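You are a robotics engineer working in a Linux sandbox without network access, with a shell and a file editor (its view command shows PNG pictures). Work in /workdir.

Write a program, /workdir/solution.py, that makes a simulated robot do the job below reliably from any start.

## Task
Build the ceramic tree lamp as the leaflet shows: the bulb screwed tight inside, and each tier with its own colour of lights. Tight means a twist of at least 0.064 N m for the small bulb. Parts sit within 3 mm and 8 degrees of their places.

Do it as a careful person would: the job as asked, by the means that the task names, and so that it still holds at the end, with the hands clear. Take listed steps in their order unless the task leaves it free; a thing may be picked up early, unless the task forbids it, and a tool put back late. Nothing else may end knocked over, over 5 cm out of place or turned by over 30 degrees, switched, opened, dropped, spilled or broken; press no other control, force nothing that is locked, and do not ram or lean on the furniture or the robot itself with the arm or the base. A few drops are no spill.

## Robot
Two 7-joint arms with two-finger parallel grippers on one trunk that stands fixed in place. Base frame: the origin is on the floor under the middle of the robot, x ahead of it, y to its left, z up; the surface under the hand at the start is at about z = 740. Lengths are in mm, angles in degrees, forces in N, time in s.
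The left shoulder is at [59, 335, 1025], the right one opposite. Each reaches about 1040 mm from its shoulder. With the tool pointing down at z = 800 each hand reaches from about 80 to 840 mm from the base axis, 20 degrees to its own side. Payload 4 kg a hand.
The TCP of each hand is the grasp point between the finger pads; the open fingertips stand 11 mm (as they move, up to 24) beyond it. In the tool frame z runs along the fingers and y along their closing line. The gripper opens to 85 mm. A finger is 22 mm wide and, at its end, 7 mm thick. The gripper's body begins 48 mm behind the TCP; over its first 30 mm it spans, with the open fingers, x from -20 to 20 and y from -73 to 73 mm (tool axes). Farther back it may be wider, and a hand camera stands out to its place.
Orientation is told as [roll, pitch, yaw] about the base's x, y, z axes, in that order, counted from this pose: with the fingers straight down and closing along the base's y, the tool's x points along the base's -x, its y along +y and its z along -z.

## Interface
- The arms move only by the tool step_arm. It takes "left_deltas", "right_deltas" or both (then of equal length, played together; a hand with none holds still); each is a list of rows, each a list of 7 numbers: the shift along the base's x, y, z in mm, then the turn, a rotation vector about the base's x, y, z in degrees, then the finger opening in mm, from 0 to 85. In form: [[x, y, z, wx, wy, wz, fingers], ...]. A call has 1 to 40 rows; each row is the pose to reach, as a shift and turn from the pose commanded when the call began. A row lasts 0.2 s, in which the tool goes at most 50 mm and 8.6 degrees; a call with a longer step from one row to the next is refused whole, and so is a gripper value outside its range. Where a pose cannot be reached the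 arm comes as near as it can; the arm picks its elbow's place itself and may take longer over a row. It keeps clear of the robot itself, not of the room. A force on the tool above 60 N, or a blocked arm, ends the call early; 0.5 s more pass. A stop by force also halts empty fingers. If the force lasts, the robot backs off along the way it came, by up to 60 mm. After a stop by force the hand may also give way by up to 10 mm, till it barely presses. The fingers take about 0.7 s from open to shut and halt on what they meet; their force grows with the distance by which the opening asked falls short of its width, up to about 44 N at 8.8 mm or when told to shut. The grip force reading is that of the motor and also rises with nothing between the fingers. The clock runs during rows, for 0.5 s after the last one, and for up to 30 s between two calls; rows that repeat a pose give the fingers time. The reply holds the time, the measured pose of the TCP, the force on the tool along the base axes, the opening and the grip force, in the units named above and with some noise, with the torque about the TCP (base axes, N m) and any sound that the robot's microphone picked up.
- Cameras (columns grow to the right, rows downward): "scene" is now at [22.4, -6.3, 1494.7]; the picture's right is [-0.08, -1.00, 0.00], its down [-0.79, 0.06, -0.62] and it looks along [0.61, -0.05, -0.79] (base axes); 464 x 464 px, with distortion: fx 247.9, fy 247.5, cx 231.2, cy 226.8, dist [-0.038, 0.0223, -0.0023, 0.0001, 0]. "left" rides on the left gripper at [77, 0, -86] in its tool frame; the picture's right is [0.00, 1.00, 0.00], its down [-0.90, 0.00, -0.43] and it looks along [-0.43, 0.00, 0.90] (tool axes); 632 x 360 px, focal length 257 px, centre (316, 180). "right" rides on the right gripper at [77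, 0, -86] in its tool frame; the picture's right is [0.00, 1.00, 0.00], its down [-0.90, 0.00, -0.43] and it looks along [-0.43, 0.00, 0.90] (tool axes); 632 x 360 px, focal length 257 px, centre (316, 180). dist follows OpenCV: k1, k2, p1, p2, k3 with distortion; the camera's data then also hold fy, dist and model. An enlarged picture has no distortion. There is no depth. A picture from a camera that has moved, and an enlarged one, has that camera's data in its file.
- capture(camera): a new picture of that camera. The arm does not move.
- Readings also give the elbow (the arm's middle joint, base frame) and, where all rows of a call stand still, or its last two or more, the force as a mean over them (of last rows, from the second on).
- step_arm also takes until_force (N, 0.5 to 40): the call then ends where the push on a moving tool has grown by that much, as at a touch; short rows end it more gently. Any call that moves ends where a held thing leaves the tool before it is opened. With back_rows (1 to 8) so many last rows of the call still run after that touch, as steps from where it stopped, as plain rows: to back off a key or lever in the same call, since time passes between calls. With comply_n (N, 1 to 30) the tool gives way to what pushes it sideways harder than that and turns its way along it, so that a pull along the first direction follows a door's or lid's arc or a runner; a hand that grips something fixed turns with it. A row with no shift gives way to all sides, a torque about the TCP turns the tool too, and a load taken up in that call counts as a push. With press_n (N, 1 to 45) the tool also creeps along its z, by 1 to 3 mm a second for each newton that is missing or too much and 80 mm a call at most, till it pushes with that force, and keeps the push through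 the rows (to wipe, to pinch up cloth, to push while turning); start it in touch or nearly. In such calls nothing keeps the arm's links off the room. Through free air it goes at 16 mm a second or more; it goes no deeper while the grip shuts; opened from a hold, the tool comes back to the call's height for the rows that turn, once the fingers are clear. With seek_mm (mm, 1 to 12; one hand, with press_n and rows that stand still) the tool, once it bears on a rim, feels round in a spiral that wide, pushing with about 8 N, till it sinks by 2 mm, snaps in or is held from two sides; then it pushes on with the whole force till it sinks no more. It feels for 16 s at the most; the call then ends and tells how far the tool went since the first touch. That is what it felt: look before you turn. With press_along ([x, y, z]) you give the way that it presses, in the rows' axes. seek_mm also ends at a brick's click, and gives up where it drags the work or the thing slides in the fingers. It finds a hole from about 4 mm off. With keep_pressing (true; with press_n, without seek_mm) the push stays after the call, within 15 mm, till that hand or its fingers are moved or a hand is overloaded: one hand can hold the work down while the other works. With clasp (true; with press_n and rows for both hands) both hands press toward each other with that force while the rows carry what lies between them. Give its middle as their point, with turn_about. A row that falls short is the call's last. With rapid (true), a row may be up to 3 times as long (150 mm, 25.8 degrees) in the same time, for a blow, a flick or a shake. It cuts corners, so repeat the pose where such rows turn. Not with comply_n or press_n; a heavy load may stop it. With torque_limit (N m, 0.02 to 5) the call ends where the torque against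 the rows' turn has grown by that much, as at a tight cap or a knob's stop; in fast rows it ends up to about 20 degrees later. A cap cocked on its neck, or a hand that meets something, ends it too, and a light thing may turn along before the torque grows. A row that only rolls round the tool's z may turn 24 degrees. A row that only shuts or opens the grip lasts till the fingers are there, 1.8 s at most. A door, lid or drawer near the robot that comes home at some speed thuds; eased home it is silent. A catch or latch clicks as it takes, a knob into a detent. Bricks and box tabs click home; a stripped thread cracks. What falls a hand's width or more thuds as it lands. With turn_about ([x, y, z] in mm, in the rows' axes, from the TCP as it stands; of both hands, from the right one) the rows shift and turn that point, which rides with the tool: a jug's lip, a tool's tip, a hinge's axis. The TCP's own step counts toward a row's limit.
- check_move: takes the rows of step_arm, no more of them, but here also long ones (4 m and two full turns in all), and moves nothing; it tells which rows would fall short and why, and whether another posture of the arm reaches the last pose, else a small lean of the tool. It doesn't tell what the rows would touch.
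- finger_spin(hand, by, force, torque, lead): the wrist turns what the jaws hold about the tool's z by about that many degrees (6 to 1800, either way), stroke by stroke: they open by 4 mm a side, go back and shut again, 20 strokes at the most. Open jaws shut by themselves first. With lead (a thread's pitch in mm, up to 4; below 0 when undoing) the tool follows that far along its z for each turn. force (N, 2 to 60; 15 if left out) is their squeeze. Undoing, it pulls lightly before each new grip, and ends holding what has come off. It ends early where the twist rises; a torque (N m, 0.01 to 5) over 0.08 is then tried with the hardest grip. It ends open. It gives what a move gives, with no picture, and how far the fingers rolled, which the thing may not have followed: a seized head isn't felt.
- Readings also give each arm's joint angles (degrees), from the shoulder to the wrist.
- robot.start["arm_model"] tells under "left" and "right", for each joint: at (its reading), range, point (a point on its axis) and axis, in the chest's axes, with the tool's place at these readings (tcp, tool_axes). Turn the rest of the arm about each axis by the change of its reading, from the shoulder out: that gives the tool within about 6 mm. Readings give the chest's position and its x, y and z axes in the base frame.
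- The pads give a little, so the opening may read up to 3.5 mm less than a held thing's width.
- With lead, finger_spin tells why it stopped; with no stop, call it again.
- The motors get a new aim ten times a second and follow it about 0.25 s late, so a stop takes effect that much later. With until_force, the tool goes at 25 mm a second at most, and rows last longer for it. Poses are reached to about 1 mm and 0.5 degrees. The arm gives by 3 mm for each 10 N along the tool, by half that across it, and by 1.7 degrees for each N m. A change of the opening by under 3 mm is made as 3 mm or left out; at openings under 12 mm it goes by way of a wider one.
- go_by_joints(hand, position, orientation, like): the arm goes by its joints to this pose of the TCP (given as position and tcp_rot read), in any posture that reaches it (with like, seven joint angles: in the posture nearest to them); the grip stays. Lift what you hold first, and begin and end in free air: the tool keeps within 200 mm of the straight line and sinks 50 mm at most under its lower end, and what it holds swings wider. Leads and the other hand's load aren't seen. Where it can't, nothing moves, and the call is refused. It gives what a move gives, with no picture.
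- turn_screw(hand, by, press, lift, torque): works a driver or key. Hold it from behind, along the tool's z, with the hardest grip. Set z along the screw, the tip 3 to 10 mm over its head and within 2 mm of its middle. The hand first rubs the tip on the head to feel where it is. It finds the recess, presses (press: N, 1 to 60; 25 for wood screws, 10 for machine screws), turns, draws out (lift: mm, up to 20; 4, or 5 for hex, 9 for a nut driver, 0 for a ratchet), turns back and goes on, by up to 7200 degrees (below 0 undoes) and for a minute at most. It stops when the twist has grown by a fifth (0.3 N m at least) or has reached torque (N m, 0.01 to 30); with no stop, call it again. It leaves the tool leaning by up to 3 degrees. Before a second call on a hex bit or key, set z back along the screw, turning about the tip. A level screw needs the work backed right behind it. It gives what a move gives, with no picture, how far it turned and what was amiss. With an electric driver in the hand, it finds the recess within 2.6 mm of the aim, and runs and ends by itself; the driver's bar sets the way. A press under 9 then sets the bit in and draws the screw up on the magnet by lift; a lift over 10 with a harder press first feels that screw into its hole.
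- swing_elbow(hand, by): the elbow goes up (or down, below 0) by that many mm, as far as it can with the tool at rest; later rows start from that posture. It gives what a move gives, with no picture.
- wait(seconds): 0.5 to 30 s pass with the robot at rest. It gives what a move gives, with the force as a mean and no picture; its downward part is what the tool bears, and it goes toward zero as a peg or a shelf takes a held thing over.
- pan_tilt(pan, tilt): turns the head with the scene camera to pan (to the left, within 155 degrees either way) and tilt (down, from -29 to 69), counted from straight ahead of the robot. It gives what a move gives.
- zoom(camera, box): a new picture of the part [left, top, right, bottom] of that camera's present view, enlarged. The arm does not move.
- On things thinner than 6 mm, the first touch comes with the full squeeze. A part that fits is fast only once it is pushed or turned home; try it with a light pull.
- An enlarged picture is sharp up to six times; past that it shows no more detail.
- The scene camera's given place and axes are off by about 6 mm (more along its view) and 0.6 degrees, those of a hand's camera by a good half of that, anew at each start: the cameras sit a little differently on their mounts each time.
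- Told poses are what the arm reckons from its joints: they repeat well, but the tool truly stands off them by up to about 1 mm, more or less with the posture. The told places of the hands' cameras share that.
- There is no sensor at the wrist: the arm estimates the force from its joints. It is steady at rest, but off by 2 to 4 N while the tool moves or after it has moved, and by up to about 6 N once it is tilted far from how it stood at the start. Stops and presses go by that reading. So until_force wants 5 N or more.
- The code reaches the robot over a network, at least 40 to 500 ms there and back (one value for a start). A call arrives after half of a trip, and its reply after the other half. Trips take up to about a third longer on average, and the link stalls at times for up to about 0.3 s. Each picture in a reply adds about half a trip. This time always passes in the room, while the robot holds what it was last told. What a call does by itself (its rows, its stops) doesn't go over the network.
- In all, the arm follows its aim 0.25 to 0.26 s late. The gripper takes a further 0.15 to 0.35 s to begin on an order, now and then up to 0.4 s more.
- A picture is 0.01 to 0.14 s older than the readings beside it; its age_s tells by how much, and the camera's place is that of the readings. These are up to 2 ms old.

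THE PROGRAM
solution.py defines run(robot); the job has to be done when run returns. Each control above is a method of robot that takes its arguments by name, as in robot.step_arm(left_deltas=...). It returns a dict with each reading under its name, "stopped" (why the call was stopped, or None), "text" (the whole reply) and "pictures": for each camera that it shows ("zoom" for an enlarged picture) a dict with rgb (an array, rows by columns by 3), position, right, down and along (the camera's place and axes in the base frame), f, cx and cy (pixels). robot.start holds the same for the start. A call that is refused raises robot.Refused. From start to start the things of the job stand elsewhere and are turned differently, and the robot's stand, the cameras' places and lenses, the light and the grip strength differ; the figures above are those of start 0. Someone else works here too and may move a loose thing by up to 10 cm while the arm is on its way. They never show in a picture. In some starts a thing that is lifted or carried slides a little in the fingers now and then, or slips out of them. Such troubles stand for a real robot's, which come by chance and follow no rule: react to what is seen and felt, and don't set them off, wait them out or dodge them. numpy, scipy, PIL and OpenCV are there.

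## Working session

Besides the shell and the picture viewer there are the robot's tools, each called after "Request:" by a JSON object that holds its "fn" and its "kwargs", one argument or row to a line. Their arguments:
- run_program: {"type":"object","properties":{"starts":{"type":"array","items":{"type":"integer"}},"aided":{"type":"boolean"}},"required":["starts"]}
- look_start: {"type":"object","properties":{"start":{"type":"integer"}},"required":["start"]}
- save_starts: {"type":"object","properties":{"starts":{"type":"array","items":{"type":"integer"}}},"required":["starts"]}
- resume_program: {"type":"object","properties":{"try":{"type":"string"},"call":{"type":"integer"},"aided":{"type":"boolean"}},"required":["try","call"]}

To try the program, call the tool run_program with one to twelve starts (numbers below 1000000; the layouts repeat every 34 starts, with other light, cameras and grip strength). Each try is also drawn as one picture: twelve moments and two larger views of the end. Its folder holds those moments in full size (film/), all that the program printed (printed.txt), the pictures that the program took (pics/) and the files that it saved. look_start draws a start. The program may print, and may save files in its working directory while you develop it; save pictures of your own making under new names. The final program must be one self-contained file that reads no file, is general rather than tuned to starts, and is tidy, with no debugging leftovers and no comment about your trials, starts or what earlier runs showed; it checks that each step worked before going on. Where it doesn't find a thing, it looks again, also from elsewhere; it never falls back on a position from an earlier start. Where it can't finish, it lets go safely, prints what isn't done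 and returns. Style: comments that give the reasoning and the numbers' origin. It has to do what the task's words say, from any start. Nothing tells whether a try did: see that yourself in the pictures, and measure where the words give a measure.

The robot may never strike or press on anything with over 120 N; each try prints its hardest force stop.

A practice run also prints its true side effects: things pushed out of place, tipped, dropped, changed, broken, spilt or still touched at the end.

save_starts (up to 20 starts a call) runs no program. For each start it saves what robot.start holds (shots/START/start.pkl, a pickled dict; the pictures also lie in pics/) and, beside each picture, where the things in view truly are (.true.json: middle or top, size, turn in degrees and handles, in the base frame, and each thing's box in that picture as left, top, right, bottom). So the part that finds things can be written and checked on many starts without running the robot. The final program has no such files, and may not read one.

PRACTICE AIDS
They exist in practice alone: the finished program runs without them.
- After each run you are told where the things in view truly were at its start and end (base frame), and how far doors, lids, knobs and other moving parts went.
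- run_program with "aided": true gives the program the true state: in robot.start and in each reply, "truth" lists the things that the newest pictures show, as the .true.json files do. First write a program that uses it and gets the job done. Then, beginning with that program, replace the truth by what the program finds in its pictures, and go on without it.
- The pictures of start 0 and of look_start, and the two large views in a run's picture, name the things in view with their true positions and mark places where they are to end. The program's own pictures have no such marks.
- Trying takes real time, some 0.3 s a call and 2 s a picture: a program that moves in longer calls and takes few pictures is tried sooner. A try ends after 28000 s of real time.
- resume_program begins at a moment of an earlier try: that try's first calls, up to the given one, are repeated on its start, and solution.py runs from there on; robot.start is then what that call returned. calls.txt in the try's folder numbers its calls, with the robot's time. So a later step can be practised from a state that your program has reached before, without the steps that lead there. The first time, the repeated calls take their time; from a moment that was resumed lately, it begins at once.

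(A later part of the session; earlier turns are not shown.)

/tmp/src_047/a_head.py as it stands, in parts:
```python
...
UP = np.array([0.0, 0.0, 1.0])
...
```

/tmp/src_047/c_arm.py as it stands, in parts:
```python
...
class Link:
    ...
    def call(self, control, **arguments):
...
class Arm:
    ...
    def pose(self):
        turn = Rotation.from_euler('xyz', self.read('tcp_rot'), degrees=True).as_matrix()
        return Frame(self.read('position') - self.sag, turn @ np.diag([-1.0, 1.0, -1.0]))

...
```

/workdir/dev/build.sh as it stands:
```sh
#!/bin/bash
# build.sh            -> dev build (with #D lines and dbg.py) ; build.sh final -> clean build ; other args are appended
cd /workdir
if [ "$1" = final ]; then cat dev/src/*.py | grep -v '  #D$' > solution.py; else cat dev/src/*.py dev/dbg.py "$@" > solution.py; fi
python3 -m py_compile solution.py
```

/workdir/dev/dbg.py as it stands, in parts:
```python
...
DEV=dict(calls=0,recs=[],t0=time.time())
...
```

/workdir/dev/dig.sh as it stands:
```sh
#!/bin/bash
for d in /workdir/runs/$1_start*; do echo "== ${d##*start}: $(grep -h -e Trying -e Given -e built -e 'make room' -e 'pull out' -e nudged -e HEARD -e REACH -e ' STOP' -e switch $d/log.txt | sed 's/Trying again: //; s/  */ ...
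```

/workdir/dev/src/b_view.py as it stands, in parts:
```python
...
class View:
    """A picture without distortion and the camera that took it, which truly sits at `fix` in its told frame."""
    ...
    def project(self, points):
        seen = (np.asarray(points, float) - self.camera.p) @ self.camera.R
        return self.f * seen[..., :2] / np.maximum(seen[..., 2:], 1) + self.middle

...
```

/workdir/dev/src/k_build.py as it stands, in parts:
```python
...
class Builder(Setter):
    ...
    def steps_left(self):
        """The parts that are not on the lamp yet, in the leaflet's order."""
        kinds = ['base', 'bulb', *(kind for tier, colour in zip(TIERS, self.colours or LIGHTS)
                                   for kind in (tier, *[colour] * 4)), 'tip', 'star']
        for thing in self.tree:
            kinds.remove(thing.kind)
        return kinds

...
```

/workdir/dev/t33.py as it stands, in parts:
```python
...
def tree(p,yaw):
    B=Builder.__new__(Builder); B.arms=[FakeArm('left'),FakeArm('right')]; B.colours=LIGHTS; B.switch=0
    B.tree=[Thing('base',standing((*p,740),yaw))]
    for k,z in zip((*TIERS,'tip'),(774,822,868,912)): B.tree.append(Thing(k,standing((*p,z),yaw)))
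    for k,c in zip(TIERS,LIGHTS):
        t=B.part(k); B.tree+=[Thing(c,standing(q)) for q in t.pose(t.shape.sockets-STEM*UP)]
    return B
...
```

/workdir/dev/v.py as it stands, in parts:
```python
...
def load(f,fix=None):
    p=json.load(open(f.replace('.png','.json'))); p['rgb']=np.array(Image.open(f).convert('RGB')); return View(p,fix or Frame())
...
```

Request:
{"fn": "run_program", "kwargs": {
  "starts": [468,469,470,471,472,473,474,475,476,477,479,480]
}}

```text
start 468: the program ran to its end; ended at 1419 s after 648 calls; force stops 0; side effects: none; picture: runs/057_start468/film.png
truly, at the start (base frame, mm): lamp base middle [683.0, -52.0, 763.0], turned -130.0 degrees; large tree tier middle [845.0, 56.0, 770.0], turned -117.0 degrees; red twist light middle [839.0, 237.0, 758.0], turned 2.0 degrees; red twist light middle [651.0, -218.0, 758.0], turned -41.0 degrees; red twist light middle [560.0, 47.0, 765.0], turned -134.0 degrees; red twist light middle [664.0, 241.0, 758.0], turned -36.0 degrees; medium tree tier middle [573.0, -159.0, 769.0], turned -127.0 degrees; yellow twist light middle [445.0, 26.0, 758.0], turned 46.0 degrees; yellow twist light middle [538.0, 99.0, 758.0], turned 137.0 degrees; yellow twist light middle [530.0, -295.0, 758.0], turned 104.0 degrees; yellow twist light middle [890.0, 183.0, 758.0], turned 139.0 degrees; small tree tier middle [406.0, -140.0, 768.0], turned -135.0 degrees; blue twist light middle [571.0, 146.0, 758.0], turned 74.0 degrees; blue twist light middle [415.0, -20.0, 758.0], turned -1.0 degrees; blue twist light middle [725.0, 226.0, 758.0], turned -50.0 degrees; blue twist light middle [363.0, -88.0, 758.0], turned -134.0 degrees
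truly, at the end (base frame, mm): lamp base middle [682.0, -51.0, 763.0], turned -141.0 degrees; large tree tier middle [682.0, -51.0, 804.0], turned -140.0 degrees; red twist light middle [736.0, -6.0, 801.0], turned 77.0 degrees; red twist light middle [629.0, -96.0, 801.0], turned -39.0 degrees; red twist light middle [727.0, -104.0, 801.0], turned -43.0 degrees; red twist light middle [638.0, 3.0, 801.0], turned -50.0 degrees; medium tree tier middle [682.0, -52.0, 851.0], turned -50.0 degrees; yellow twist light middle [630.0, -48.0, 849.0], turned 1.0 degrees; yellow twist light middle [734.0, -56.0, 849.0], turned 136.0 degrees; yellow twist light middle [687.0, 0.0, 849.0], turned 47.0 degrees; small tree tier middle [682.0, -52.0, 896.0], turned -140.0 degrees; blue twist light middle [655.0, -76.0, 895.0], turned 73.0 degrees; blue twist light middle [659.0, -25.0, 895.0], turned 88.0 degrees; blue twist light middle [705.0, -80.0, 895.0], turned -119.0 degrees; blue twist light middle [709.0, -29.0, 895.0], turned 166.0 degrees; tree tip middle [682.0, -53.0, 933.0], turned -140.0 degrees

start 469: the program ran to its end; ended at 920 s after 515 calls; force stops 0; side effects: none; picture: runs/057_start469/film.png
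truly, at the start (base frame, mm): lamp base middle [520.0, 255.0, 763.0], turned -90.0 degrees; large tree tier middle [555.0, 433.0, 770.0], turned -69.0 degrees; red twist light middle [315.0, 404.0, 758.0], turned -76.0 degrees; red twist light middle [543.0, 166.0, 758.0], turned -94.0 degrees; red twist light middle [322.0, 501.0, 758.0], turned -3.0 degrees; red twist light middle [341.0, 545.0, 758.0], turned -156.0 degrees; medium tree tier middle [539.0, 68.0, 769.0], turned -96.0 degrees; yellow twist light middle [321.0, 470.0, 758.0], turned -158.0 degrees; yellow twist light middle [305.0, 138.0, 758.0], turned 103.0 degrees; yellow twist light middle [494.0, -52.0, 758.0], turned -10.0 degrees; yellow twist light middle [440.0, 563.0, 758.0], turned -28.0 degrees; small tree tier middle [395.0, -7.0, 768.0], turned -83.0 degrees; blue twist light middle [303.0, 313.0, 758.0], turned -56.0 degrees; blue twist light middle [625.0, 265.0, 758.0], turned 92.0 degrees; blue twist light middle [448.0, 118.0, 758.0], turned 6.0 degrees; blue twist light middle [314.0, 195.0, 758.0], turned 164.0 degrees
truly, at the end (base frame, mm): lamp base middle [519.0, 255.0, 763.0], turned -93.0 degrees; large tree tier middle [519.0, 255.0, 804.0], turned -93.0 degrees; red twist light middle [449.0, 258.0, 801.0], turned -106.0 degrees; red twist light middle [516.0, 185.0, 801.0], turned -92.0 degrees; red twist light middle [522.0, 325.0, 801.0], turned 13.0 degrees; red twist light middle [589.0, 251.0, 801.0], turned -173.0 degrees; medium tree tier middle [519.0, 255.0, 851.0], turned -91.0 degrees; yellow twist light middle [481.0, 219.0, 849.0], turned -145.0 degrees; yellow twist light middle [483.0, 293.0, 849.0], turned 91.0 degrees; yellow twist light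 middle [555.0, 217.0, 849.0], turned -9.0 degrees; yellow twist light middle [556.0, 290.0, 849.0], turned -11.0 degrees; small tree tier middle [520.0, 255.0, 896.0], turned -91.0 degrees; blue twist light middle [484.0, 256.0, 895.0], turned 76.0 degrees; blue twist light middle [519.0, 219.0, 895.0], turned 3.0 degrees; blue twist light middle [555.0, 254.0, 895.0], turned 21.0 degrees; blue twist light middle [520.0, 291.0, 895.0], turned -106.0 degrees

start 470: the program ran to its end; ended at 1460 s after 626 calls; force stops 0; side effects: none; picture: runs/057_start470/film.png
truly, at the start (base frame, mm): lamp base middle [668.0, -83.0, 763.0], turned -137.0 degrees; large tree tier middle [808.0, 23.0, 770.0], turned -130.0 degrees; red twist light middle [740.0, 244.0, 758.0], turned 105.0 degrees; red twist light middle [386.0, -163.0, 758.0], turned -101.0 degrees; red twist light middle [427.0, -17.0, 758.0], turned -66.0 degrees; red twist light middle [749.0, -148.0, 758.0], turned 179.0 degrees; medium tree tier middle [534.0, -202.0, 769.0], turned -133.0 degrees; yellow twist light middle [676.0, 207.0, 758.0], turned -78.0 degrees; yellow twist light middle [773.0, 225.0, 758.0], turned 30.0 degrees; small tree tier middle [419.0, -266.0, 768.0], turned 44.0 degrees; blue twist light middle [503.0, 60.0, 758.0], turned -59.0 degrees; blue twist light middle [620.0, -1.0, 758.0], turned 32.0 degrees; blue twist light middle [680.0, -195.0, 758.0], turned -144.0 degrees; blue twist light middle [708.0, -176.0, 758.0], turned 160.0 degrees; tree tip middle [744.0, 172.0, 761.0], turned -141.0 degrees; star middle [438.0, -95.0, 774.0], turned -135.0 degrees
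truly, at the end (base frame, mm): lamp base middle [666.0, -81.0, 763.0], turned -140.0 degrees; large tree tier middle [665.0, -81.0, 804.0], turned -139.0 degrees; red twist light middle [718.0, -35.0, 801.0], turned 120.0 degrees; red twist light middle [619.0, -28.0, 801.0], turned -54.0 degrees; red twist light middle [711.0, -134.0, 801.0], turned -180.0 degrees; medium tree tier middle [666.0, -81.0, 851.0], turned -139.0 degrees; yellow twist light middle [662.0, -133.0, 849.0], turned -77.0 degrees; yellow twist light middle [717.0, -85.0, 849.0], turned 17.0 degrees; small tree tier middle [665.0, -81.0, 896.0], turned 41.0 degrees; blue twist light middle [688.0, -108.0, 895.0], turned -60.0 degrees; blue twist light middle [692.0, -58.0, 895.0], turned 49.0 degrees; blue twist light middle [638.0, -104.0, 895.0], turned -161.0 degrees; blue twist light middle [642.0, -54.0, 895.0], turned 1.0 degrees; tree tip middle [664.0, -81.0, 933.0], turned -139.0 degrees; star middle [663.0, -81.0, 970.0], turned -139.0 degrees; small bulb middle [666.0, -81.0, 800.0], turned -93.0 degrees

start 471: the program ran to its end; ended at 1230 s after 566 calls; force stops 0; side effects: none; picture: runs/057_start471/film.png
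truly, at the start (base frame, mm): lamp base middle [554.0, -166.0, 763.0], turned -128.0 degrees; large tree tier middle [739.0, -40.0, 770.0], turned 56.0 degrees; red twist light middle [632.0, 175.0, 758.0], turned -87.0 degrees; red twist light middle [281.0, -149.0, 758.0], turned 125.0 degrees; red twist light middle [303.0, -193.0, 758.0], turned 157.0 degrees; red twist light middle [664.0, 157.0, 758.0], turned -118.0 degrees; medium tree tier middle [487.0, -340.0, 769.0], turned 50.0 degrees; yellow twist light middle [364.0, -82.0, 758.0], turned 11.0 degrees; yellow twist light middle [831.0, 31.0, 758.0], turned -22.0 degrees; yellow twist light middle [422.0, -3.0, 758.0], turned -84.0 degrees; yellow twist light middle [605.0, 132.0, 758.0], turned -19.0 degrees; small tree tier middle [309.0, -307.0, 768.0], turned -101.0 degrees; blue twist light middle [535.0, 106.0, 758.0], turned 141.0 degrees; blue twist light middle [421.0, -81.0, 765.0], turned -135.0 degrees; blue twist light middle [460.0, 18.0, 758.0], turned 50.0 degrees; blue twist light middle [619.0, -93.0, 758.0], turned 40.0 degrees
truly, at the end (base frame, mm): lamp base middle [553.0, -166.0, 763.0], turned -131.0 degrees; large tree tier middle [553.0, -166.0, 804.0], turned 49.0 degrees; red twist light middle [500.0, -121.0, 801.0], turned -86.0 degrees; red twist light middle [507.0, -219.0, 801.0], turned 159.0 degrees; red twist light middle [605.0, -213.0, 801.0], turned -163.0 degrees; medium tree tier middle [553.0, -167.0, 851.0], turned 49.0 degrees; yellow twist light middle [549.0, -115.0, 849.0], turned -82.0 degrees; yellow twist light middle [557.0, -218.0, 849.0], turned -36.0 degrees; yellow twist light middle [501.0, -170.0, 849.0], turned -62.0 degrees; small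 tree tier middle [554.0, -166.0, 896.0], turned -130.0 degrees; blue twist light middle [581.0, -189.0, 895.0], turned 111.0 degrees; blue twist light middle [531.0, -194.0, 895.0], turned -121.0 degrees; blue twist light middle [526.0, -144.0, 895.0], turned 75.0 degrees; blue twist light middle [576.0, -139.0, 895.0], turned 38.0 degrees; tree tip middle [554.0, -167.0, 933.0], turned -130.0 degrees; star middle [554.0, -167.0, 970.0], turned -132.0 degrees

start 472: the program ran to its end; ended at 1063 s after 517 calls; force stops 0; side effects: none; picture: runs/057_start472/film.png
truly, at the start (base frame, mm): lamp base middle [604.0, -210.0, 763.0], turned -135.0 degrees; large tree tier middle [743.0, -87.0, 770.0], turned 63.0 degrees; red twist light middle [676.0, 41.0, 758.0], turned -36.0 degrees; red twist light middle [381.0, -122.0, 758.0], turned -141.0 degrees; red twist light middle [433.0, -73.0, 758.0], turned 179.0 degrees; red twist light middle [621.0, -323.0, 758.0], turned 76.0 degrees; medium tree tier middle [484.0, -381.0, 769.0], turned 180.0 degrees; yellow twist light middle [544.0, 46.0, 758.0], turned 34.0 degrees; yellow twist light middle [477.0, -230.0, 758.0], turned -167.0 degrees; yellow twist light middle [393.0, -306.0, 758.0], turned 136.0 degrees; yellow twist light middle [446.0, -255.0, 758.0], turned 15.0 degrees; small tree tier middle [313.0, -331.0, 768.0], turned -135.0 degrees; blue twist light middle [485.0, -13.0, 758.0], turned -14.0 degrees; blue twist light middle [517.0, 14.0, 758.0], turned -136.0 degrees; tree tip middle [631.0, 80.0, 761.0], turned 137.0 degrees; star middle [368.0, -236.0, 774.0], turned -135.0 degrees
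truly, at the end (base frame, mm): lamp base middle [603.0, -210.0, 763.0], turned -148.0 degrees; large tree tier middle [603.0, -210.0, 804.0], turned 32.0 degrees; red twist light middle [544.0, -247.0, 801.0], turned -32.0 degrees; red twist light middle [566.0, -150.0, 801.0], turned 165.0 degrees; red twist light middle [662.0, -173.0, 801.0], turned 76.0 degrees; medium tree tier middle [603.0, -211.0, 851.0], turned -148.0 degrees; yellow twist light middle [552.0, -199.0, 849.0], turned 18.0 degrees; yellow twist light middle [591.0, -261.0, 849.0], turned 119.0 degrees; small tree tier middle [602.0, -211.0, 896.0], turned -148.0 degrees; blue twist light middle [632.0, -192.0, 895.0], turned 15.0 degrees; blue twist light middle [622.0, -241.0, 895.0], turned 179.0 degrees; tree tip middle [602.0, -211.0, 933.0], turned 122.0 degrees; star middle [602.0, -211.0, 970.0], turned -148.0 degrees; small bulb middle [603.0, -210.0, 800.0], turned 17.0 degrees

start 473: the program ran to its end; ended at 1057 s after 545 calls; force stops 0; side effects: none; picture: runs/057_start473/film.png
truly, at the start (base frame, mm): lamp base middle [654.0, -223.0, 763.0], turned -135.0 degrees; large tree tier middle [849.0, -96.0, 770.0], turned -142.0 degrees; red twist light middle [488.0, -103.0, 758.0], turned -108.0 degrees; red twist light middle [696.0, -107.0, 758.0], turned -26.0 degrees; red twist light middle [753.0, -255.0, 758.0], turned -43.0 degrees; red twist light middle [801.0, 31.0, 758.0], turned -115.0 degrees; medium tree tier middle [532.0, -339.0, 769.0], turned 49.0 degrees; yellow twist light middle [813.0, -231.0, 758.0], turned -132.0 degrees; yellow twist light middle [416.0, -329.0, 758.0], turned 40.0 degrees; yellow twist light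 middle [759.0, -28.0, 758.0], turned 132.0 degrees; yellow twist light middle [591.0, 12.0, 758.0], turned -132.0 degrees; small tree tier middle [351.0, -279.0, 768.0], turned 143.0 degrees; blue twist light middle [464.0, -123.0, 758.0], turned 11.0 degrees; blue twist light middle [729.0, -312.0, 758.0], turned 117.0 degrees; blue twist light middle [511.0, -71.0, 758.0], turned -150.0 degrees; blue twist light middle [627.0, -425.0, 758.0], turned -74.0 degrees
truly, at the end (base frame, mm): lamp base middle [654.0, -223.0, 763.0], turned -138.0 degrees; large tree tier middle [654.0, -223.0, 804.0], turned -138.0 degrees; red twist light middle [701.0, -275.0, 801.0], turned -94.0 degrees; red twist light middle [608.0, -171.0, 801.0], turned -73.0 degrees; red twist light middle [601.0, -269.0, 801.0], turned -56.0 degrees; medium tree tier middle [654.0, -223.0, 851.0], turned 41.0 degrees; yellow twist light middle [705.0, -226.0, 849.0], turned 38.0 degrees; yellow twist light middle [650.0, -275.0, 849.0], turned 148.0 degrees; yellow twist light middle [602.0, -219.0, 849.0], turned -106.0 degrees; small tree tier middle [654.0, -223.0, 896.0], turned 131.0 degrees; blue twist light middle [631.0, -196.0, 895.0], turned -3.0 degrees; blue twist light middle [681.0, -199.0, 895.0], turned 178.0 degrees; blue twist light middle [627.0, -246.0, 895.0], turned 105.0 degrees; blue twist light middle [678.0, -250.0, 895.0], turned -119.0 degrees; tree tip middle [654.0, -223.0, 933.0], turned -139.0 degrees; star middle [653.0, -223.0, 970.0], turned -139.0 degrees

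start 474: the program ran to its end; ended at 1213 s after 703 calls; force stops 0; side effects: none; picture: runs/057_start474/film.png
truly, at the start (base frame, mm): lamp base middle [683.0, -189.0, 763.0], turned -140.0 degrees; large tree tier middle [844.0, -92.0, 770.0], turned -129.0 degrees; red twist light middle [667.0, 95.0, 758.0], turned 27.0 degrees; red twist light middle [516.0, -74.0, 758.0], turned 59.0 degrees; red twist light middle [487.0, -95.0, 758.0], turned -91.0 degrees; red twist light middle [929.0, 3.0, 758.0], turned 110.0 degrees; medium tree tier middle [573.0, -301.0, 769.0], turned -127.0 degrees; yellow twist light middle [751.0, 107.0, 758.0], turned 62.0 degrees; yellow twist light middle [532.0, -46.0, 758.0], turned -65.0 degrees; yellow twist light middle [426.0, -346.0, 758.0], turned -15.0 degrees; yellow twist light middle [595.0, 24.0, 758.0], turned 137.0 degrees; small tree tier middle [366.0, -291.0, 768.0], turned -142.0 degrees; blue twist light middle [588.0, -56.0, 765.0], turned -135.0 degrees; blue twist light middle [515.0, -382.0, 758.0], turned -6.0 degrees; blue twist light middle [639.0, 52.0, 758.0], turned 168.0 degrees; blue twist light middle [471.0, -334.0, 758.0], turned -85.0 degrees
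truly, at the end (base frame, mm): lamp base middle [682.0, -189.0, 763.0], turned -145.0 degrees; large tree tier middle [682.0, -189.0, 804.0], turned -146.0 degrees; red twist light middle [624.0, -229.0, 801.0], turned 42.0 degrees; red twist light middle [643.0, -131.0, 801.0], turned 44.0 degrees; red twist light middle [721.0, -247.0, 801.0], turned -89.0 degrees; red twist light middle [740.0, -150.0, 801.0], turned 62.0 degrees; medium tree tier middle [682.0, -190.0, 851.0], turned -146.0 degrees; yellow twist light middle [672.0, -241.0, 849.0], turned 120.0 degrees; yellow twist light middle [691.0, -139.0, 849.0], turned -156.0 degrees; yellow twist light middle [631.0, -181.0, 849.0], turned -35.0 degrees; yellow twist light middle [732.0, -200.0, 849.0], turned 122.0 degrees; small tree tier middle [681.0, -190.0, 896.0], turned -145.0 degrees; blue twist light middle [652.0, -211.0, 895.0], turned -133.0 degrees; blue twist light middle [702.0, -220.0, 895.0], turned -67.0 degrees; blue twist light middle [661.0, -161.0, 895.0], turned 165.0 degrees; blue twist light middle [711.0, -170.0, 895.0], turned -55.0 degrees

start 475: the program ran to its end; ended at 1231 s after 657 calls; force stops 0; side effects: none; picture: runs/057_start475/film.png
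truly, at the start (base frame, mm): lamp base middle [669.0, -80.0, 763.0], turned 65.0 degrees; large tree tier middle [789.0, 71.0, 770.0], turned -55.0 degrees; red twist light middle [676.0, 294.0, 758.0], turned 9.0 degrees; red twist light middle [650.0, 224.0, 758.0], turned -111.0 degrees; red twist light middle [496.0, -104.0, 758.0], turned 143.0 degrees; medium tree tier middle [514.0, -226.0, 769.0], turned -137.0 degrees; yellow twist light middle [591.0, 237.0, 758.0], turned -29.0 degrees; yellow twist light middle [397.0, -233.0, 758.0], turned -38.0 degrees; yellow twist light middle [624.0, 54.0, 758.0], turned -169.0 degrees; small tree tier middle [326.0, -180.0, 768.0], turned -38.0 degrees; blue twist light middle [679.0, 180.0, 758.0], turned 17.0 degrees; blue twist light middle [462.0, 87.0, 758.0], turned 30.0 degrees; blue twist light middle [708.0, 272.0, 758.0], turned 16.0 degrees; tree tip middle [729.0, 213.0, 761.0], turned -127.0 degrees; star middle [403.0, -59.0, 774.0], turned -135.0 degrees; small bulb middle [510.0, 155.0, 751.0], turned -167.0 degrees
truly, at the end (base frame, mm): lamp base middle [635.0, -147.0, 763.0], turned 56.0 degrees; large tree tier middle [635.0, -147.0, 804.0], turned -33.0 degrees; red twist light middle [693.0, -185.0, 801.0], turned -49.0 degrees; red twist light middle [673.0, -89.0, 801.0], turned -36.0 degrees; red twist light middle [577.0, -108.0, 801.0], turned 146.0 degrees; medium tree tier middle [634.0, -146.0, 851.0], turned -124.0 degrees; yellow twist light middle [624.0, -95.0, 849.0], turned 87.0 degrees; yellow twist light middle [584.0, -157.0, 849.0], turned 161.0 degrees; small tree tier middle [634.0, -146.0, 896.0], turned -34.0 degrees; blue twist light middle [615.0, -176.0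, 895.0], turned 17.0 degrees; blue twist light middle [605.0, -126.0, 895.0], turned 44.0 degrees; blue twist light middle [664.0, -166.0, 895.0], turned -58.0 degrees; tree tip middle [634.0, -146.0, 933.0], turned -124.0 degrees; star middle [634.0, -147.0, 970.0], turned -123.0 degrees; small bulb middle [635.0, -147.0, 800.0], turned -54.0 degrees

start 476: the program ran to its end; ended at 1114 s after 598 calls; force stops 0; side effects: none; picture: runs/057_start476/film.png
truly, at the start (base frame, mm): lamp base middle [698.0, -122.0, 763.0], turned -134.0 degrees; large tree tier middle [857.0, 6.0, 770.0], turned 5.0 degrees; red twist light middle [422.0, -84.0, 758.0], turned 122.0 degrees; red twist light middle [637.0, -239.0, 758.0], turned -33.0 degrees; red twist light middle [756.0, 132.0, 758.0], turned -130.0 degrees; red twist light middle [805.0, 167.0, 758.0], turned 35.0 degrees; medium tree tier middle [573.0, -322.0, 769.0], turned 138.0 degrees; yellow twist light middle [783.0, -202.0, 758.0], turned -106.0 degrees; yellow twist light middle [704.0, -246.0, 758.0], turned -66.0 degrees; yellow twist light middle [366.0, -132.0, 758.0], turned 110.0 degrees; yellow twist light middle [513.0, -232.0, 758.0], turned 171.0 degrees; small tree tier middle [385.0, -220.0, 768.0], turned 39.0 degrees; blue twist light middle [588.0, 15.0, 765.0], turned -135.0 degrees; blue twist light middle [450.0, -327.0, 758.0], turned -145.0 degrees; blue twist light middle [611.0, -174.0, 758.0], turned -149.0 degrees; blue twist light middle [568.0, -184.0, 758.0], turned -42.0 degrees
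truly, at the end (base frame, mm): lamp base middle [697.0, -122.0, 763.0], turned -139.0 degrees; large tree tier middle [697.0, -121.0, 804.0], turned -49.0 degrees; red twist light middle [651.0, -68.0, 801.0], turned 122.0 degrees; red twist light middle [644.0, -167.0, 801.0], turned -3.0 degrees; red twist light middle [743.0, -174.0, 801.0], turned -42.0 degrees; red twist light middle [749.0, -76.0, 801.0], turned 2.0 degrees; medium tree tier middle [697.0, -121.0, 851.0], turned 131.0 degrees; yellow twist light middle [749.0, -124.0, 849.0], turned -92.0 degrees; yellow twist light middle [701.0, -69.0, 849.0], turned -21.0 degrees; yellow twist light middle [645.0, -117.0, 849.0], turned 154.0 degrees; small tree tier middle [696.0, -121.0, 896.0], turned 131.0 degrees; blue twist light middle [719.0, -148.0, 895.0], turned 150.0 degrees; blue twist light middle [723.0, -96.0, 895.0], turned -134.0 degrees; blue twist light middle [669.0, -144.0, 895.0], turned 3.0 degrees; tree tip middle [695.0, -120.0, 933.0], turned 131.0 degrees; star middle [695.0, -120.0, 970.0], turned -139.0 degrees

start 477: the program ran to its end; ended at 1020 s after 568 calls; force stops 0; side effects: none; picture: runs/057_start477/film.png
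truly, at the start (base frame, mm): lamp base middle [721.0, -227.0, 763.0], turned -39.0 degrees; large tree tier middle [865.0, -80.0, 770.0], turned 42.0 degrees; red twist light middle [694.0, 72.0, 758.0], turned -16.0 degrees; red twist light middle [508.0, -63.0, 758.0], turned 168.0 degrees; red twist light middle [455.0, -136.0, 758.0], turned -176.0 degrees; red twist light middle [627.0, -176.0, 758.0], turned -147.0 degrees; medium tree tier middle [556.0, -350.0, 769.0], turned 148.0 degrees; yellow twist light middle [546.0, -18.0, 758.0], turned 104.0 degrees; yellow twist light middle [392.0, -179.0, 758.0], turned -74.0 degrees; yellow twist light middle [585.0, -8.0, 758.0], turned -23.0 degrees; yellow twist light middle [616.0, -258.0, 758.0], turned 114.0 degrees; small tree tier middle [358.0, -308.0, 768.0], turned -134.0 degrees; blue twist light middle [689.0, 124.0, 758.0], turned 21.0 degrees; blue twist light middle [331.0, -238.0, 758.0], turned 65.0 degrees; blue twist light middle [754.0, 106.0, 758.0], turned -158.0 degrees; blue twist light middle [494.0, -430.0, 758.0], turned 144.0 degrees
truly, at the end (base frame, mm): lamp base middle [721.0, -224.0, 763.0], turned -45.0 degrees; large tree tier middle [722.0, -224.0, 804.0], turned 46.0 degrees; red twist light middle [771.0, -175.0, 801.0], turned -16.0 degrees; red twist light middle [673.0, -274.0, 801.0], turned -166.0 degrees; red twist light middle [772.0, -273.0, 801.0], turned -176.0 degrees; red twist light middle [672.0, -175.0, 801.0], turned -178.0 degrees; medium tree tier middle [722.0, -224.0, 851.0], turned 135.0 degrees; yellow twist light middle [670.0, -225.0, 849.0], turned 74.0 degrees; yellow twist light middle [721.0, -173.0, 849.0], turned 17.0 degrees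; yellow twist light middle [722.0, -276.0, 849.0], turned -66.0 degrees; yellow twist light middle [773.0, -224.0, 849.0], turned 131.0 degrees; small tree tier middle [721.0, -225.0, 896.0], turned -44.0 degrees; blue twist light middle [747.0, -250.0, 895.0], turned -20.0 degrees; blue twist light middle [696.0, -199.0, 895.0], turned -177.0 degrees; blue twist light middle [746.0, -199.0, 895.0], turned -121.0 degrees; tree tip middle [721.0, -225.0, 933.0], turned -135.0 degrees

start 479: the program ran to its end; ended at 1295 s after 667 calls; force stops 0; side effects: none; picture: runs/057_start479/film.png
truly, at the start (base frame, mm): lamp base middle [715.0, -133.0, 763.0], turned -142.0 degrees; large tree tier middle [859.0, 0.0, 770.0], turned 25.0 degrees; red twist light middle [477.0, -42.0, 758.0], turned -88.0 degrees; red twist light middle [602.0, 93.0, 758.0], turned -167.0 degrees; red twist light middle [512.0, 3.0, 758.0], turned -106.0 degrees; red twist light middle [654.0, 156.0, 758.0], turned 10.0 degrees; medium tree tier middle [594.0, -248.0, 769.0], turned -141.0 degrees; yellow twist light middle [540.0, 20.0, 758.0], turned -53.0 degrees; yellow twist light middle [651.0, -42.0, 758.0], turned 141.0 degrees; yellow twist light middle [411.0, -89.0, 758.0], turned 109.0 degrees; yellow twist light middle [747.0, 123.0, 758.0], turned 158.0 degrees; small tree tier middle [407.0, -225.0, 768.0], turned -47.0 degrees; blue twist light middle [715.0, 144.0, 758.0], turned -122.0 degrees; blue twist light middle [395.0, -141.0, 758.0], turned 51.0 degrees; blue twist light middle [744.0, 223.0, 758.0], turned 12.0 degrees; blue twist light middle [528.0, -107.0, 765.0], turned -135.0 degrees
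truly, at the end (base frame, mm): lamp base middle [715.0, -134.0, 763.0], turned -143.0 degrees; large tree tier middle [716.0, -134.0, 804.0], turned 37.0 degrees; red twist light middle [660.0, -176.0, 801.0], turned -28.0 degrees; red twist light middle [674.0, -78.0, 801.0], turned -154.0 degrees; red twist light middle [758.0, -190.0, 801.0], turned -120.0 degrees; red twist light middle [771.0, -92.0, 801.0], turned 72.0 degrees; medium tree tier middle [716.0, -134.0, 851.0], turned -53.0 degrees; yellow twist light middle [723.0, -83.0, 849.0], turned 64.0 degrees; yellow twist light middle [665.0, -127.0, 849.0], turned 7.0 degrees; yellow twist light middle [709.0, -186.0, 849.0], turned 21.0 degrees; yellow twist light middle [767.0, -141.0, 849.0], turned 114.0 degrees; small tree tier middle [717.0, -135.0, 896.0], turned -53.0 degrees; blue twist light middle [738.0, -163.0, 895.0], turned 152.0 degrees; blue twist light middle [688.0, -156.0, 895.0], turned 66.0 degrees; blue twist light middle [745.0, -113.0, 895.0], turned 4.0 degrees; blue twist light middle [695.0, -106.0, 895.0], turned -45.0 degrees

start 480: the program ran to its end; ended at 938 s after 510 calls; force stops 0; side effects: none; picture: runs/057_start480/film.png
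truly, at the start (base frame, mm): lamp base middle [605.0, -176.0, 763.0], turned 49.0 degrees; large tree tier middle [775.0, -8.0, 770.0], turned -128.0 degrees; red twist light middle [634.0, 118.0, 758.0], turned -61.0 degrees; red twist light middle [303.0, -119.0, 758.0], turned 51.0 degrees; red twist light middle [669.0, -99.0, 758.0], turned 70.0 degrees; red twist light middle [514.0, -117.0, 758.0], turned 131.0 degrees; medium tree tier middle [457.0, -368.0, 769.0], turned 137.0 degrees; yellow twist light middle [614.0, -31.0, 758.0], turned -80.0 degrees; yellow twist light middle [317.0, -312.0, 758.0], turned 97.0 degrees; yellow twist light middle [451.0, 22.0, 758.0], turned -96.0 degrees; yellow twist light middle [668.0, 75.0, 758.0], turned 121.0 degrees; small tree tier middle [267.0, -221.0, 768.0], turned -29.0 degrees; blue twist light middle [456.0, -182.0, 758.0], turned 66.0 degrees; blue twist light middle [390.0, -283.0, 758.0], turned 174.0 degrees; blue twist light middle [509.0, -241.0, 758.0], turned -178.0 degrees; blue twist light middle [424.0, -1.0, 758.0], turned -151.0 degrees
truly, at the end (base frame, mm): lamp base middle [603.0, -174.0, 763.0], turned 44.0 degrees; large tree tier middle [602.0, -174.0, 804.0], turned -136.0 degrees; red twist light middle [651.0, -225.0, 801.0], turned 0.0 degrees; red twist light middle [552.0, -222.0, 801.0], turned 66.0 degrees; red twist light middle [554.0, -123.0, 801.0], turned 130.0 degrees; medium tree tier middle [602.0, -173.0, 851.0], turned 134.0 degrees; yellow twist light middle [551.0, -172.0, 849.0], turned -109.0 degrees; yellow twist light middle [604.0, -121.0, 849.0], turned -171.0 degrees; yellow twist light middle [655.0, -173.0, 849.0], turned -98.0 degrees; yellow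 twist light middle [601.0, -224.0, 849.0], turned -177.0 degrees; small tree tier middle [603.0, -172.0, 896.0], turned -46.0 degrees; blue twist light middle [628.0, -198.0, 895.0], turned 50.0 degrees; blue twist light middle [578.0, -146.0, 895.0], turned -69.0 degrees; blue twist light middle [577.0, -197.0, 895.0], turned -119.0 degrees; blue twist light middle [628.0, -148.0, 895.0], turned -151.0 degrees; tree tip middle [602.0, -172.0, 933.0], turned -137.0 degrees
```

```bash
cd /workdir; dev/dig.sh 057 | cut -c1-520; cd dev; python3 ends.py 057
```

```text
== 468:  455 switch 128.61| 708 nudged [0.3 0.2 0.0] 1.63|something has been moved near the yellow light.|the yellow light is not where it was.|The lamp is built.|
== 469:  346 switch 177.20|The lamp is built.|
== 470:  154 make room large tier [769.4 42.4 740.0] 20.61| 520 switch 129.97| 766 nudged [-1.5 -0.1 0.0] 0.73|The lamp is built.|
== 471:  329 switch 138.72|something has been moved near the yellow light.|the grip on the star has to be chosen anew.|The lamp is built.|
== 472:  391 switch 121.91| 775 nudged [-0.9 -0.6 0.0] 0.62|The lamp is built.|
== 473:  373 switch 132.44|the yellow light is not where it was.| 759 nudged [-0.5 1.0 0.0] -0.91| 797 nudged [-0.4 -0.9 0.0] -0.56|The lamp is built.|
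== 474:  301 switch 124.94|the tip does not go home.|The lamp is built.|
== 475: the hole for the bulb is not where it was.| 500 switch -33.45| 922 nudged [-0.1 1.2 0.0] -0.06|The lamp is built.|
== 476:  362 switch 130.98|The lamp is built.|
== 477:  286 switch -134.56|The lamp is built.|
== 479:  356 switch 127.00| 378 STOP step_arm stopped in row 4 (right hand): the held thing left |the large tier has slipped out.|The lamp is built.|
== 480:  331 switch -46.35| 506 nudged [-1.0 0.1 0.0] -0.38| 682 nudged [0.2 1.9 0.0] 0.01|The lamp is built.|
```

View /workdir/dev/z.png

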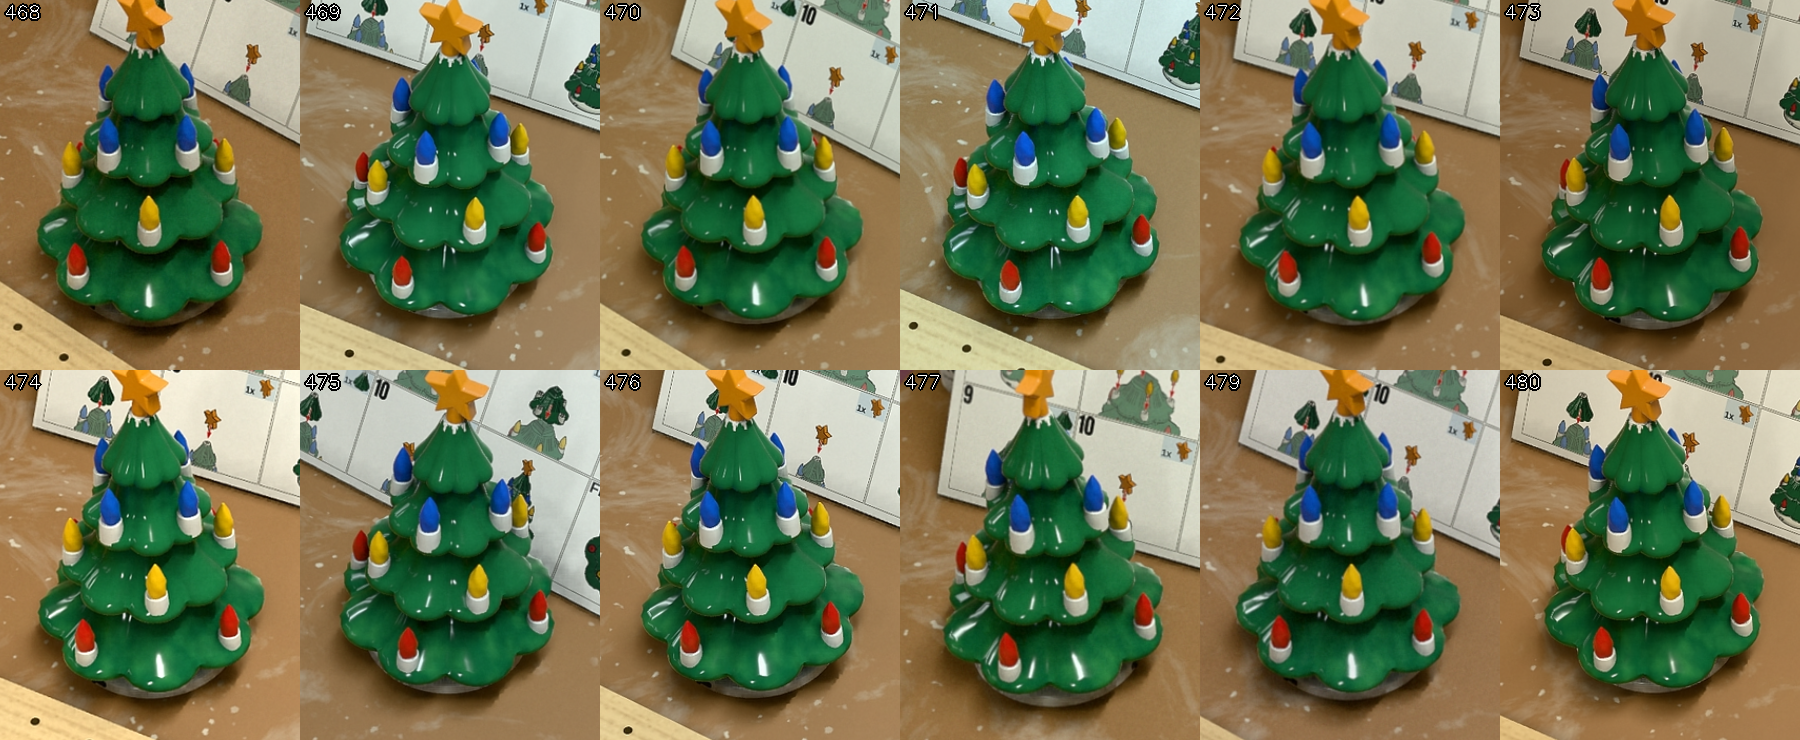

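```bash
cd /workdir
python3 - <<'E'
import json,glob
f=sorted(glob.glob('/workdir/shots/100/pics/*scene*.true.json'))[0]
T=json.load(open(f)); T=T['things'] if isinstance(T,dict) else T
print(T[0])
E
cat > dev/tr.py <<'E'
# DEV: logs truth against belief for the stack
_rec=rec; TR={}
_NAMES={'base':'lamp base','large':'large tree tier','medium':'medium tree tier','small':'small tree tier','tip':'tree tip','star':'star'}
_cp=checkpoint
def checkpoint(B):
    _cp(B)
    if len(B.tree)>1 and B.measured and (B.tree[-1].kind in _NAMES or B.tree[-1].kind not in B.steps_left()): dump(B)
def dump(B):
    T=B.link.call('zoom',camera='scene',box=[int(v) for v in (*(uv:=View(B.link.robot.start['pictures']['scene'] if 0 else B.link.call('capture',camera='scene')['pictures']['scene']).project(B.tree[0].pose(100*UP)))-40,*(uv+40))]).get('truth') or []
    T=(T['things'] if isinstance(T,dict) else T)+LAST
    out=[]
    for t in B.tree:
        if t.kind in _NAMES:
            m=[x for x in T if x['name']==_NAMES[t.kind]]
            out.append([t.kind,*np.round(t.pose.p[:2],2).tolist(),round(t.pose.yaw,1)]+([*m[0]['centre'][:2],m[0]['yaw']] if m else []))
    print('TR',B.tree[-1].kind,repr(out))
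LAST=[]
def rec(tag,arm,v,B,*a):
    T=B.link.readings.get('truth') or []; LAST[:]=T['things'] if isinstance(T,dict) else T
    _rec(tag,arm,v,B,*a)
_fin=finish
def finish(B):
    dump(B); _fin(B)
E
dev/build.sh dev/tr.py
```

```text
{'name': 'lamp base', 'centre': [683.0, -189.0, 763.0], 'size': [126.0, 126.0, 46.0], 'yaw': -140.0, 'tilt': 0, 'foot_top_z': [740.0, 786.0], 'box': [245, 232, 269, 251]}  File "solution.py", line 2417
    T=B.link.call('zoom',camera='scene',box=[int(v) for v in (*(uv:=View(B.link.robot.start['pictures']['scene'] if 0 else B.link.call('capture',camera='scene')['pictures']['scene']).project(B.tree[0].pose(100*UP)))-40,*(uv+40))]).get('truth') or []
                                                                ^^^^^^^^^^^^^^^^^^^^^^^^^^^^^^^^^^^^^^^^^^^^^^^^^^^^^^^^^^^^^^^^^^^^^^^^^^^^^^^^^^^^^^^^^^^^^^^^^^^^^^^^^^^^^^^^^^^^^^^^^^^^^^^^^^^^^^^^^^^^^^^^^^^^^^
SyntaxError: assignment expression cannot be used in a comprehension iterable expression
```

```bash
cd /workdir; ls; ls dev dev/src; cat dev/build.sh; wc -l dev/src/*; cat dev/tr.py
```

```text
__pycache__
dev
pics
runs
shots
solution.py
start0
dev:
P9.pkl
_res.py
build.sh
bulbviews.pkl
cl.sh
dbg.py
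dig.sh
drop.py
drop1.py
drop2.py
e1.py
e10.py
e11.py
e2.py
e3.py
e4.py
e5.py
e50.py
e51.py
e52.py
e53.py
e54.py
e55.py
e56.py
e57.py
e58.py
e59.py
e6.py
e60.py
e61.py
e62.py
e63.py
e64.py
e65.py
e66.py
e67.py
e68.py
e69.py
e7.py
e70.py
e71.py
e72.py
e73.py
e74.py
e75.py
e76.py
e77.py
e78.py
e79.py
e8.py
e80.py
e81.py
e82.py
e83.py
e84.py
e85.py
e9.py
ed.py
ends.py
fake1.py
final_041.py
final_042.py
final_047.py
last_dev_solution.py
lay0.pkl
lay11.pkl
lay2.pkl
lay3.pkl
lay33.pkl
lay49.pkl
lay56.pkl
lay9.pkl
lib0.py
lobes.py
mont.py
mos.py
p.py
pv.py
res.sh
rim.py
sheet.py
sheet0.png
sheet1.png
sheet2.png
slides.py
sr.py
src
stats.py
stop1.py
stop2.py
sum.py
sw.pkl
t1.py
t10.py
t11.py
t12.py
t13.py
t14.py
t15.py
t16.py
t17.py
t18.py
t19.py
t2.py
t20.py
t21.py
t22.py
t23.py
t24.py
t25.py
t3.py
t30.py
t31.py
t32.py
t33.py
t34.py
t35.py
t36.py
t37.py
t38.py
t39.py
t4.py
t40.py
t41.py
t42.py
t43.py
t44.py
t45.py
t5.py
t50.py
t51.py
t52.py
t53.py
t54.py
t55.py
t56.py
t57.py
t58.py
t59.py
t6.py
t60.py
t61.py
t62.py
t63.py
t64.py
t65.py
t66.py
t67.py
t68.py
t69.py
t7.py
t70.py
t71.py
t72.py
t73.py
t74.py
t75.py
t76.py
t8.py
t80.py
t81.py
t82.py
t83.py
t84.py
t85.py
t86.py
t87.py
t88.py
t89.py
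t9.py
t90.py
t91.py
t92.py
t93.py
t94.py
t95.py
t96.py
t97.py
t98.py
t99.py
tr.py
u.py
v.py
z.png
z2.png

dev/src:
a_head.py
b_view.py
c_arm.py
d_parts.py
e_find.py
f_room.py
g_bench.py
h_plan.py
i_hands.py
j_put.py
k_build.py
#!/bin/bash
# build.sh            -> dev build (with #D lines and dbg.py) ; build.sh final -> clean build ; other args are appended
cd /workdir
if [ "$1" = final ]; then cat dev/src/*.py | grep -v '  #D$' > solution.py; else cat dev/src/*.py dev/dbg.py "$@" > solution.py; fi
python3 -m py_compile solution.py
   123 dev/src/a_head.py
   268 dev/src/b_view.py
   223 dev/src/c_arm.py
   126 dev/src/d_parts.py
   298 dev/src/e_find.py
   111 dev/src/f_room.py
   279 dev/src/g_bench.py
   154 dev/src/h_plan.py
   166 dev/src/i_hands.py
   231 dev/src/j_put.py
   360 dev/src/k_build.py
  2339 total
# DEV: logs truth against belief for the stack
_rec=rec; TR={}
_NAMES={'base':'lamp base','large':'large tree tier','medium':'medium tree tier','small':'small tree tier','tip':'tree tip','star':'star'}
_cp=checkpoint
def checkpoint(B):
    _cp(B)
    if len(B.tree)>1 and B.measured and (B.tree[-1].kind in _NAMES or B.tree[-1].kind not in B.steps_left()): dump(B)
def dump(B):
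    T=B.link.call('zoom',camera='scene',box=[int(v) for v in (*(uv:=View(B.link.robot.start['pictures']['scene'] if 0 else B.link.call('capture',camera='scene')['pictures']['scene']).project(B.tree[0].pose(100*UP)))-40,*(uv+40))]).get('truth') or []
    T=(T['things'] if isinstance(T,dict) else T)+LAST
    out=[]
    for t in B.tree:
        if t.kind in _NAMES:
            m=[x for x in T if x['name']==_NAMES[t.kind]]
            out.append([t.kind,*np.round(t.pose.p[:2],2).tolist(),round(t.pose.yaw,1)]+([*m[0]['centre'][:2],m[0]['yaw']] if m else []))
    print('TR',B.tree[-1].kind,repr(out))
LAST=[]
def rec(tag,arm,v,B,*a):
    T=B.link.readings.get('truth') or []; LAST[:]=T['things'] if isinstance(T,dict) else T
    _rec(tag,arm,v,B,*a)
_fin=finish
def finish(B):
    dump(B); _fin(B)
```

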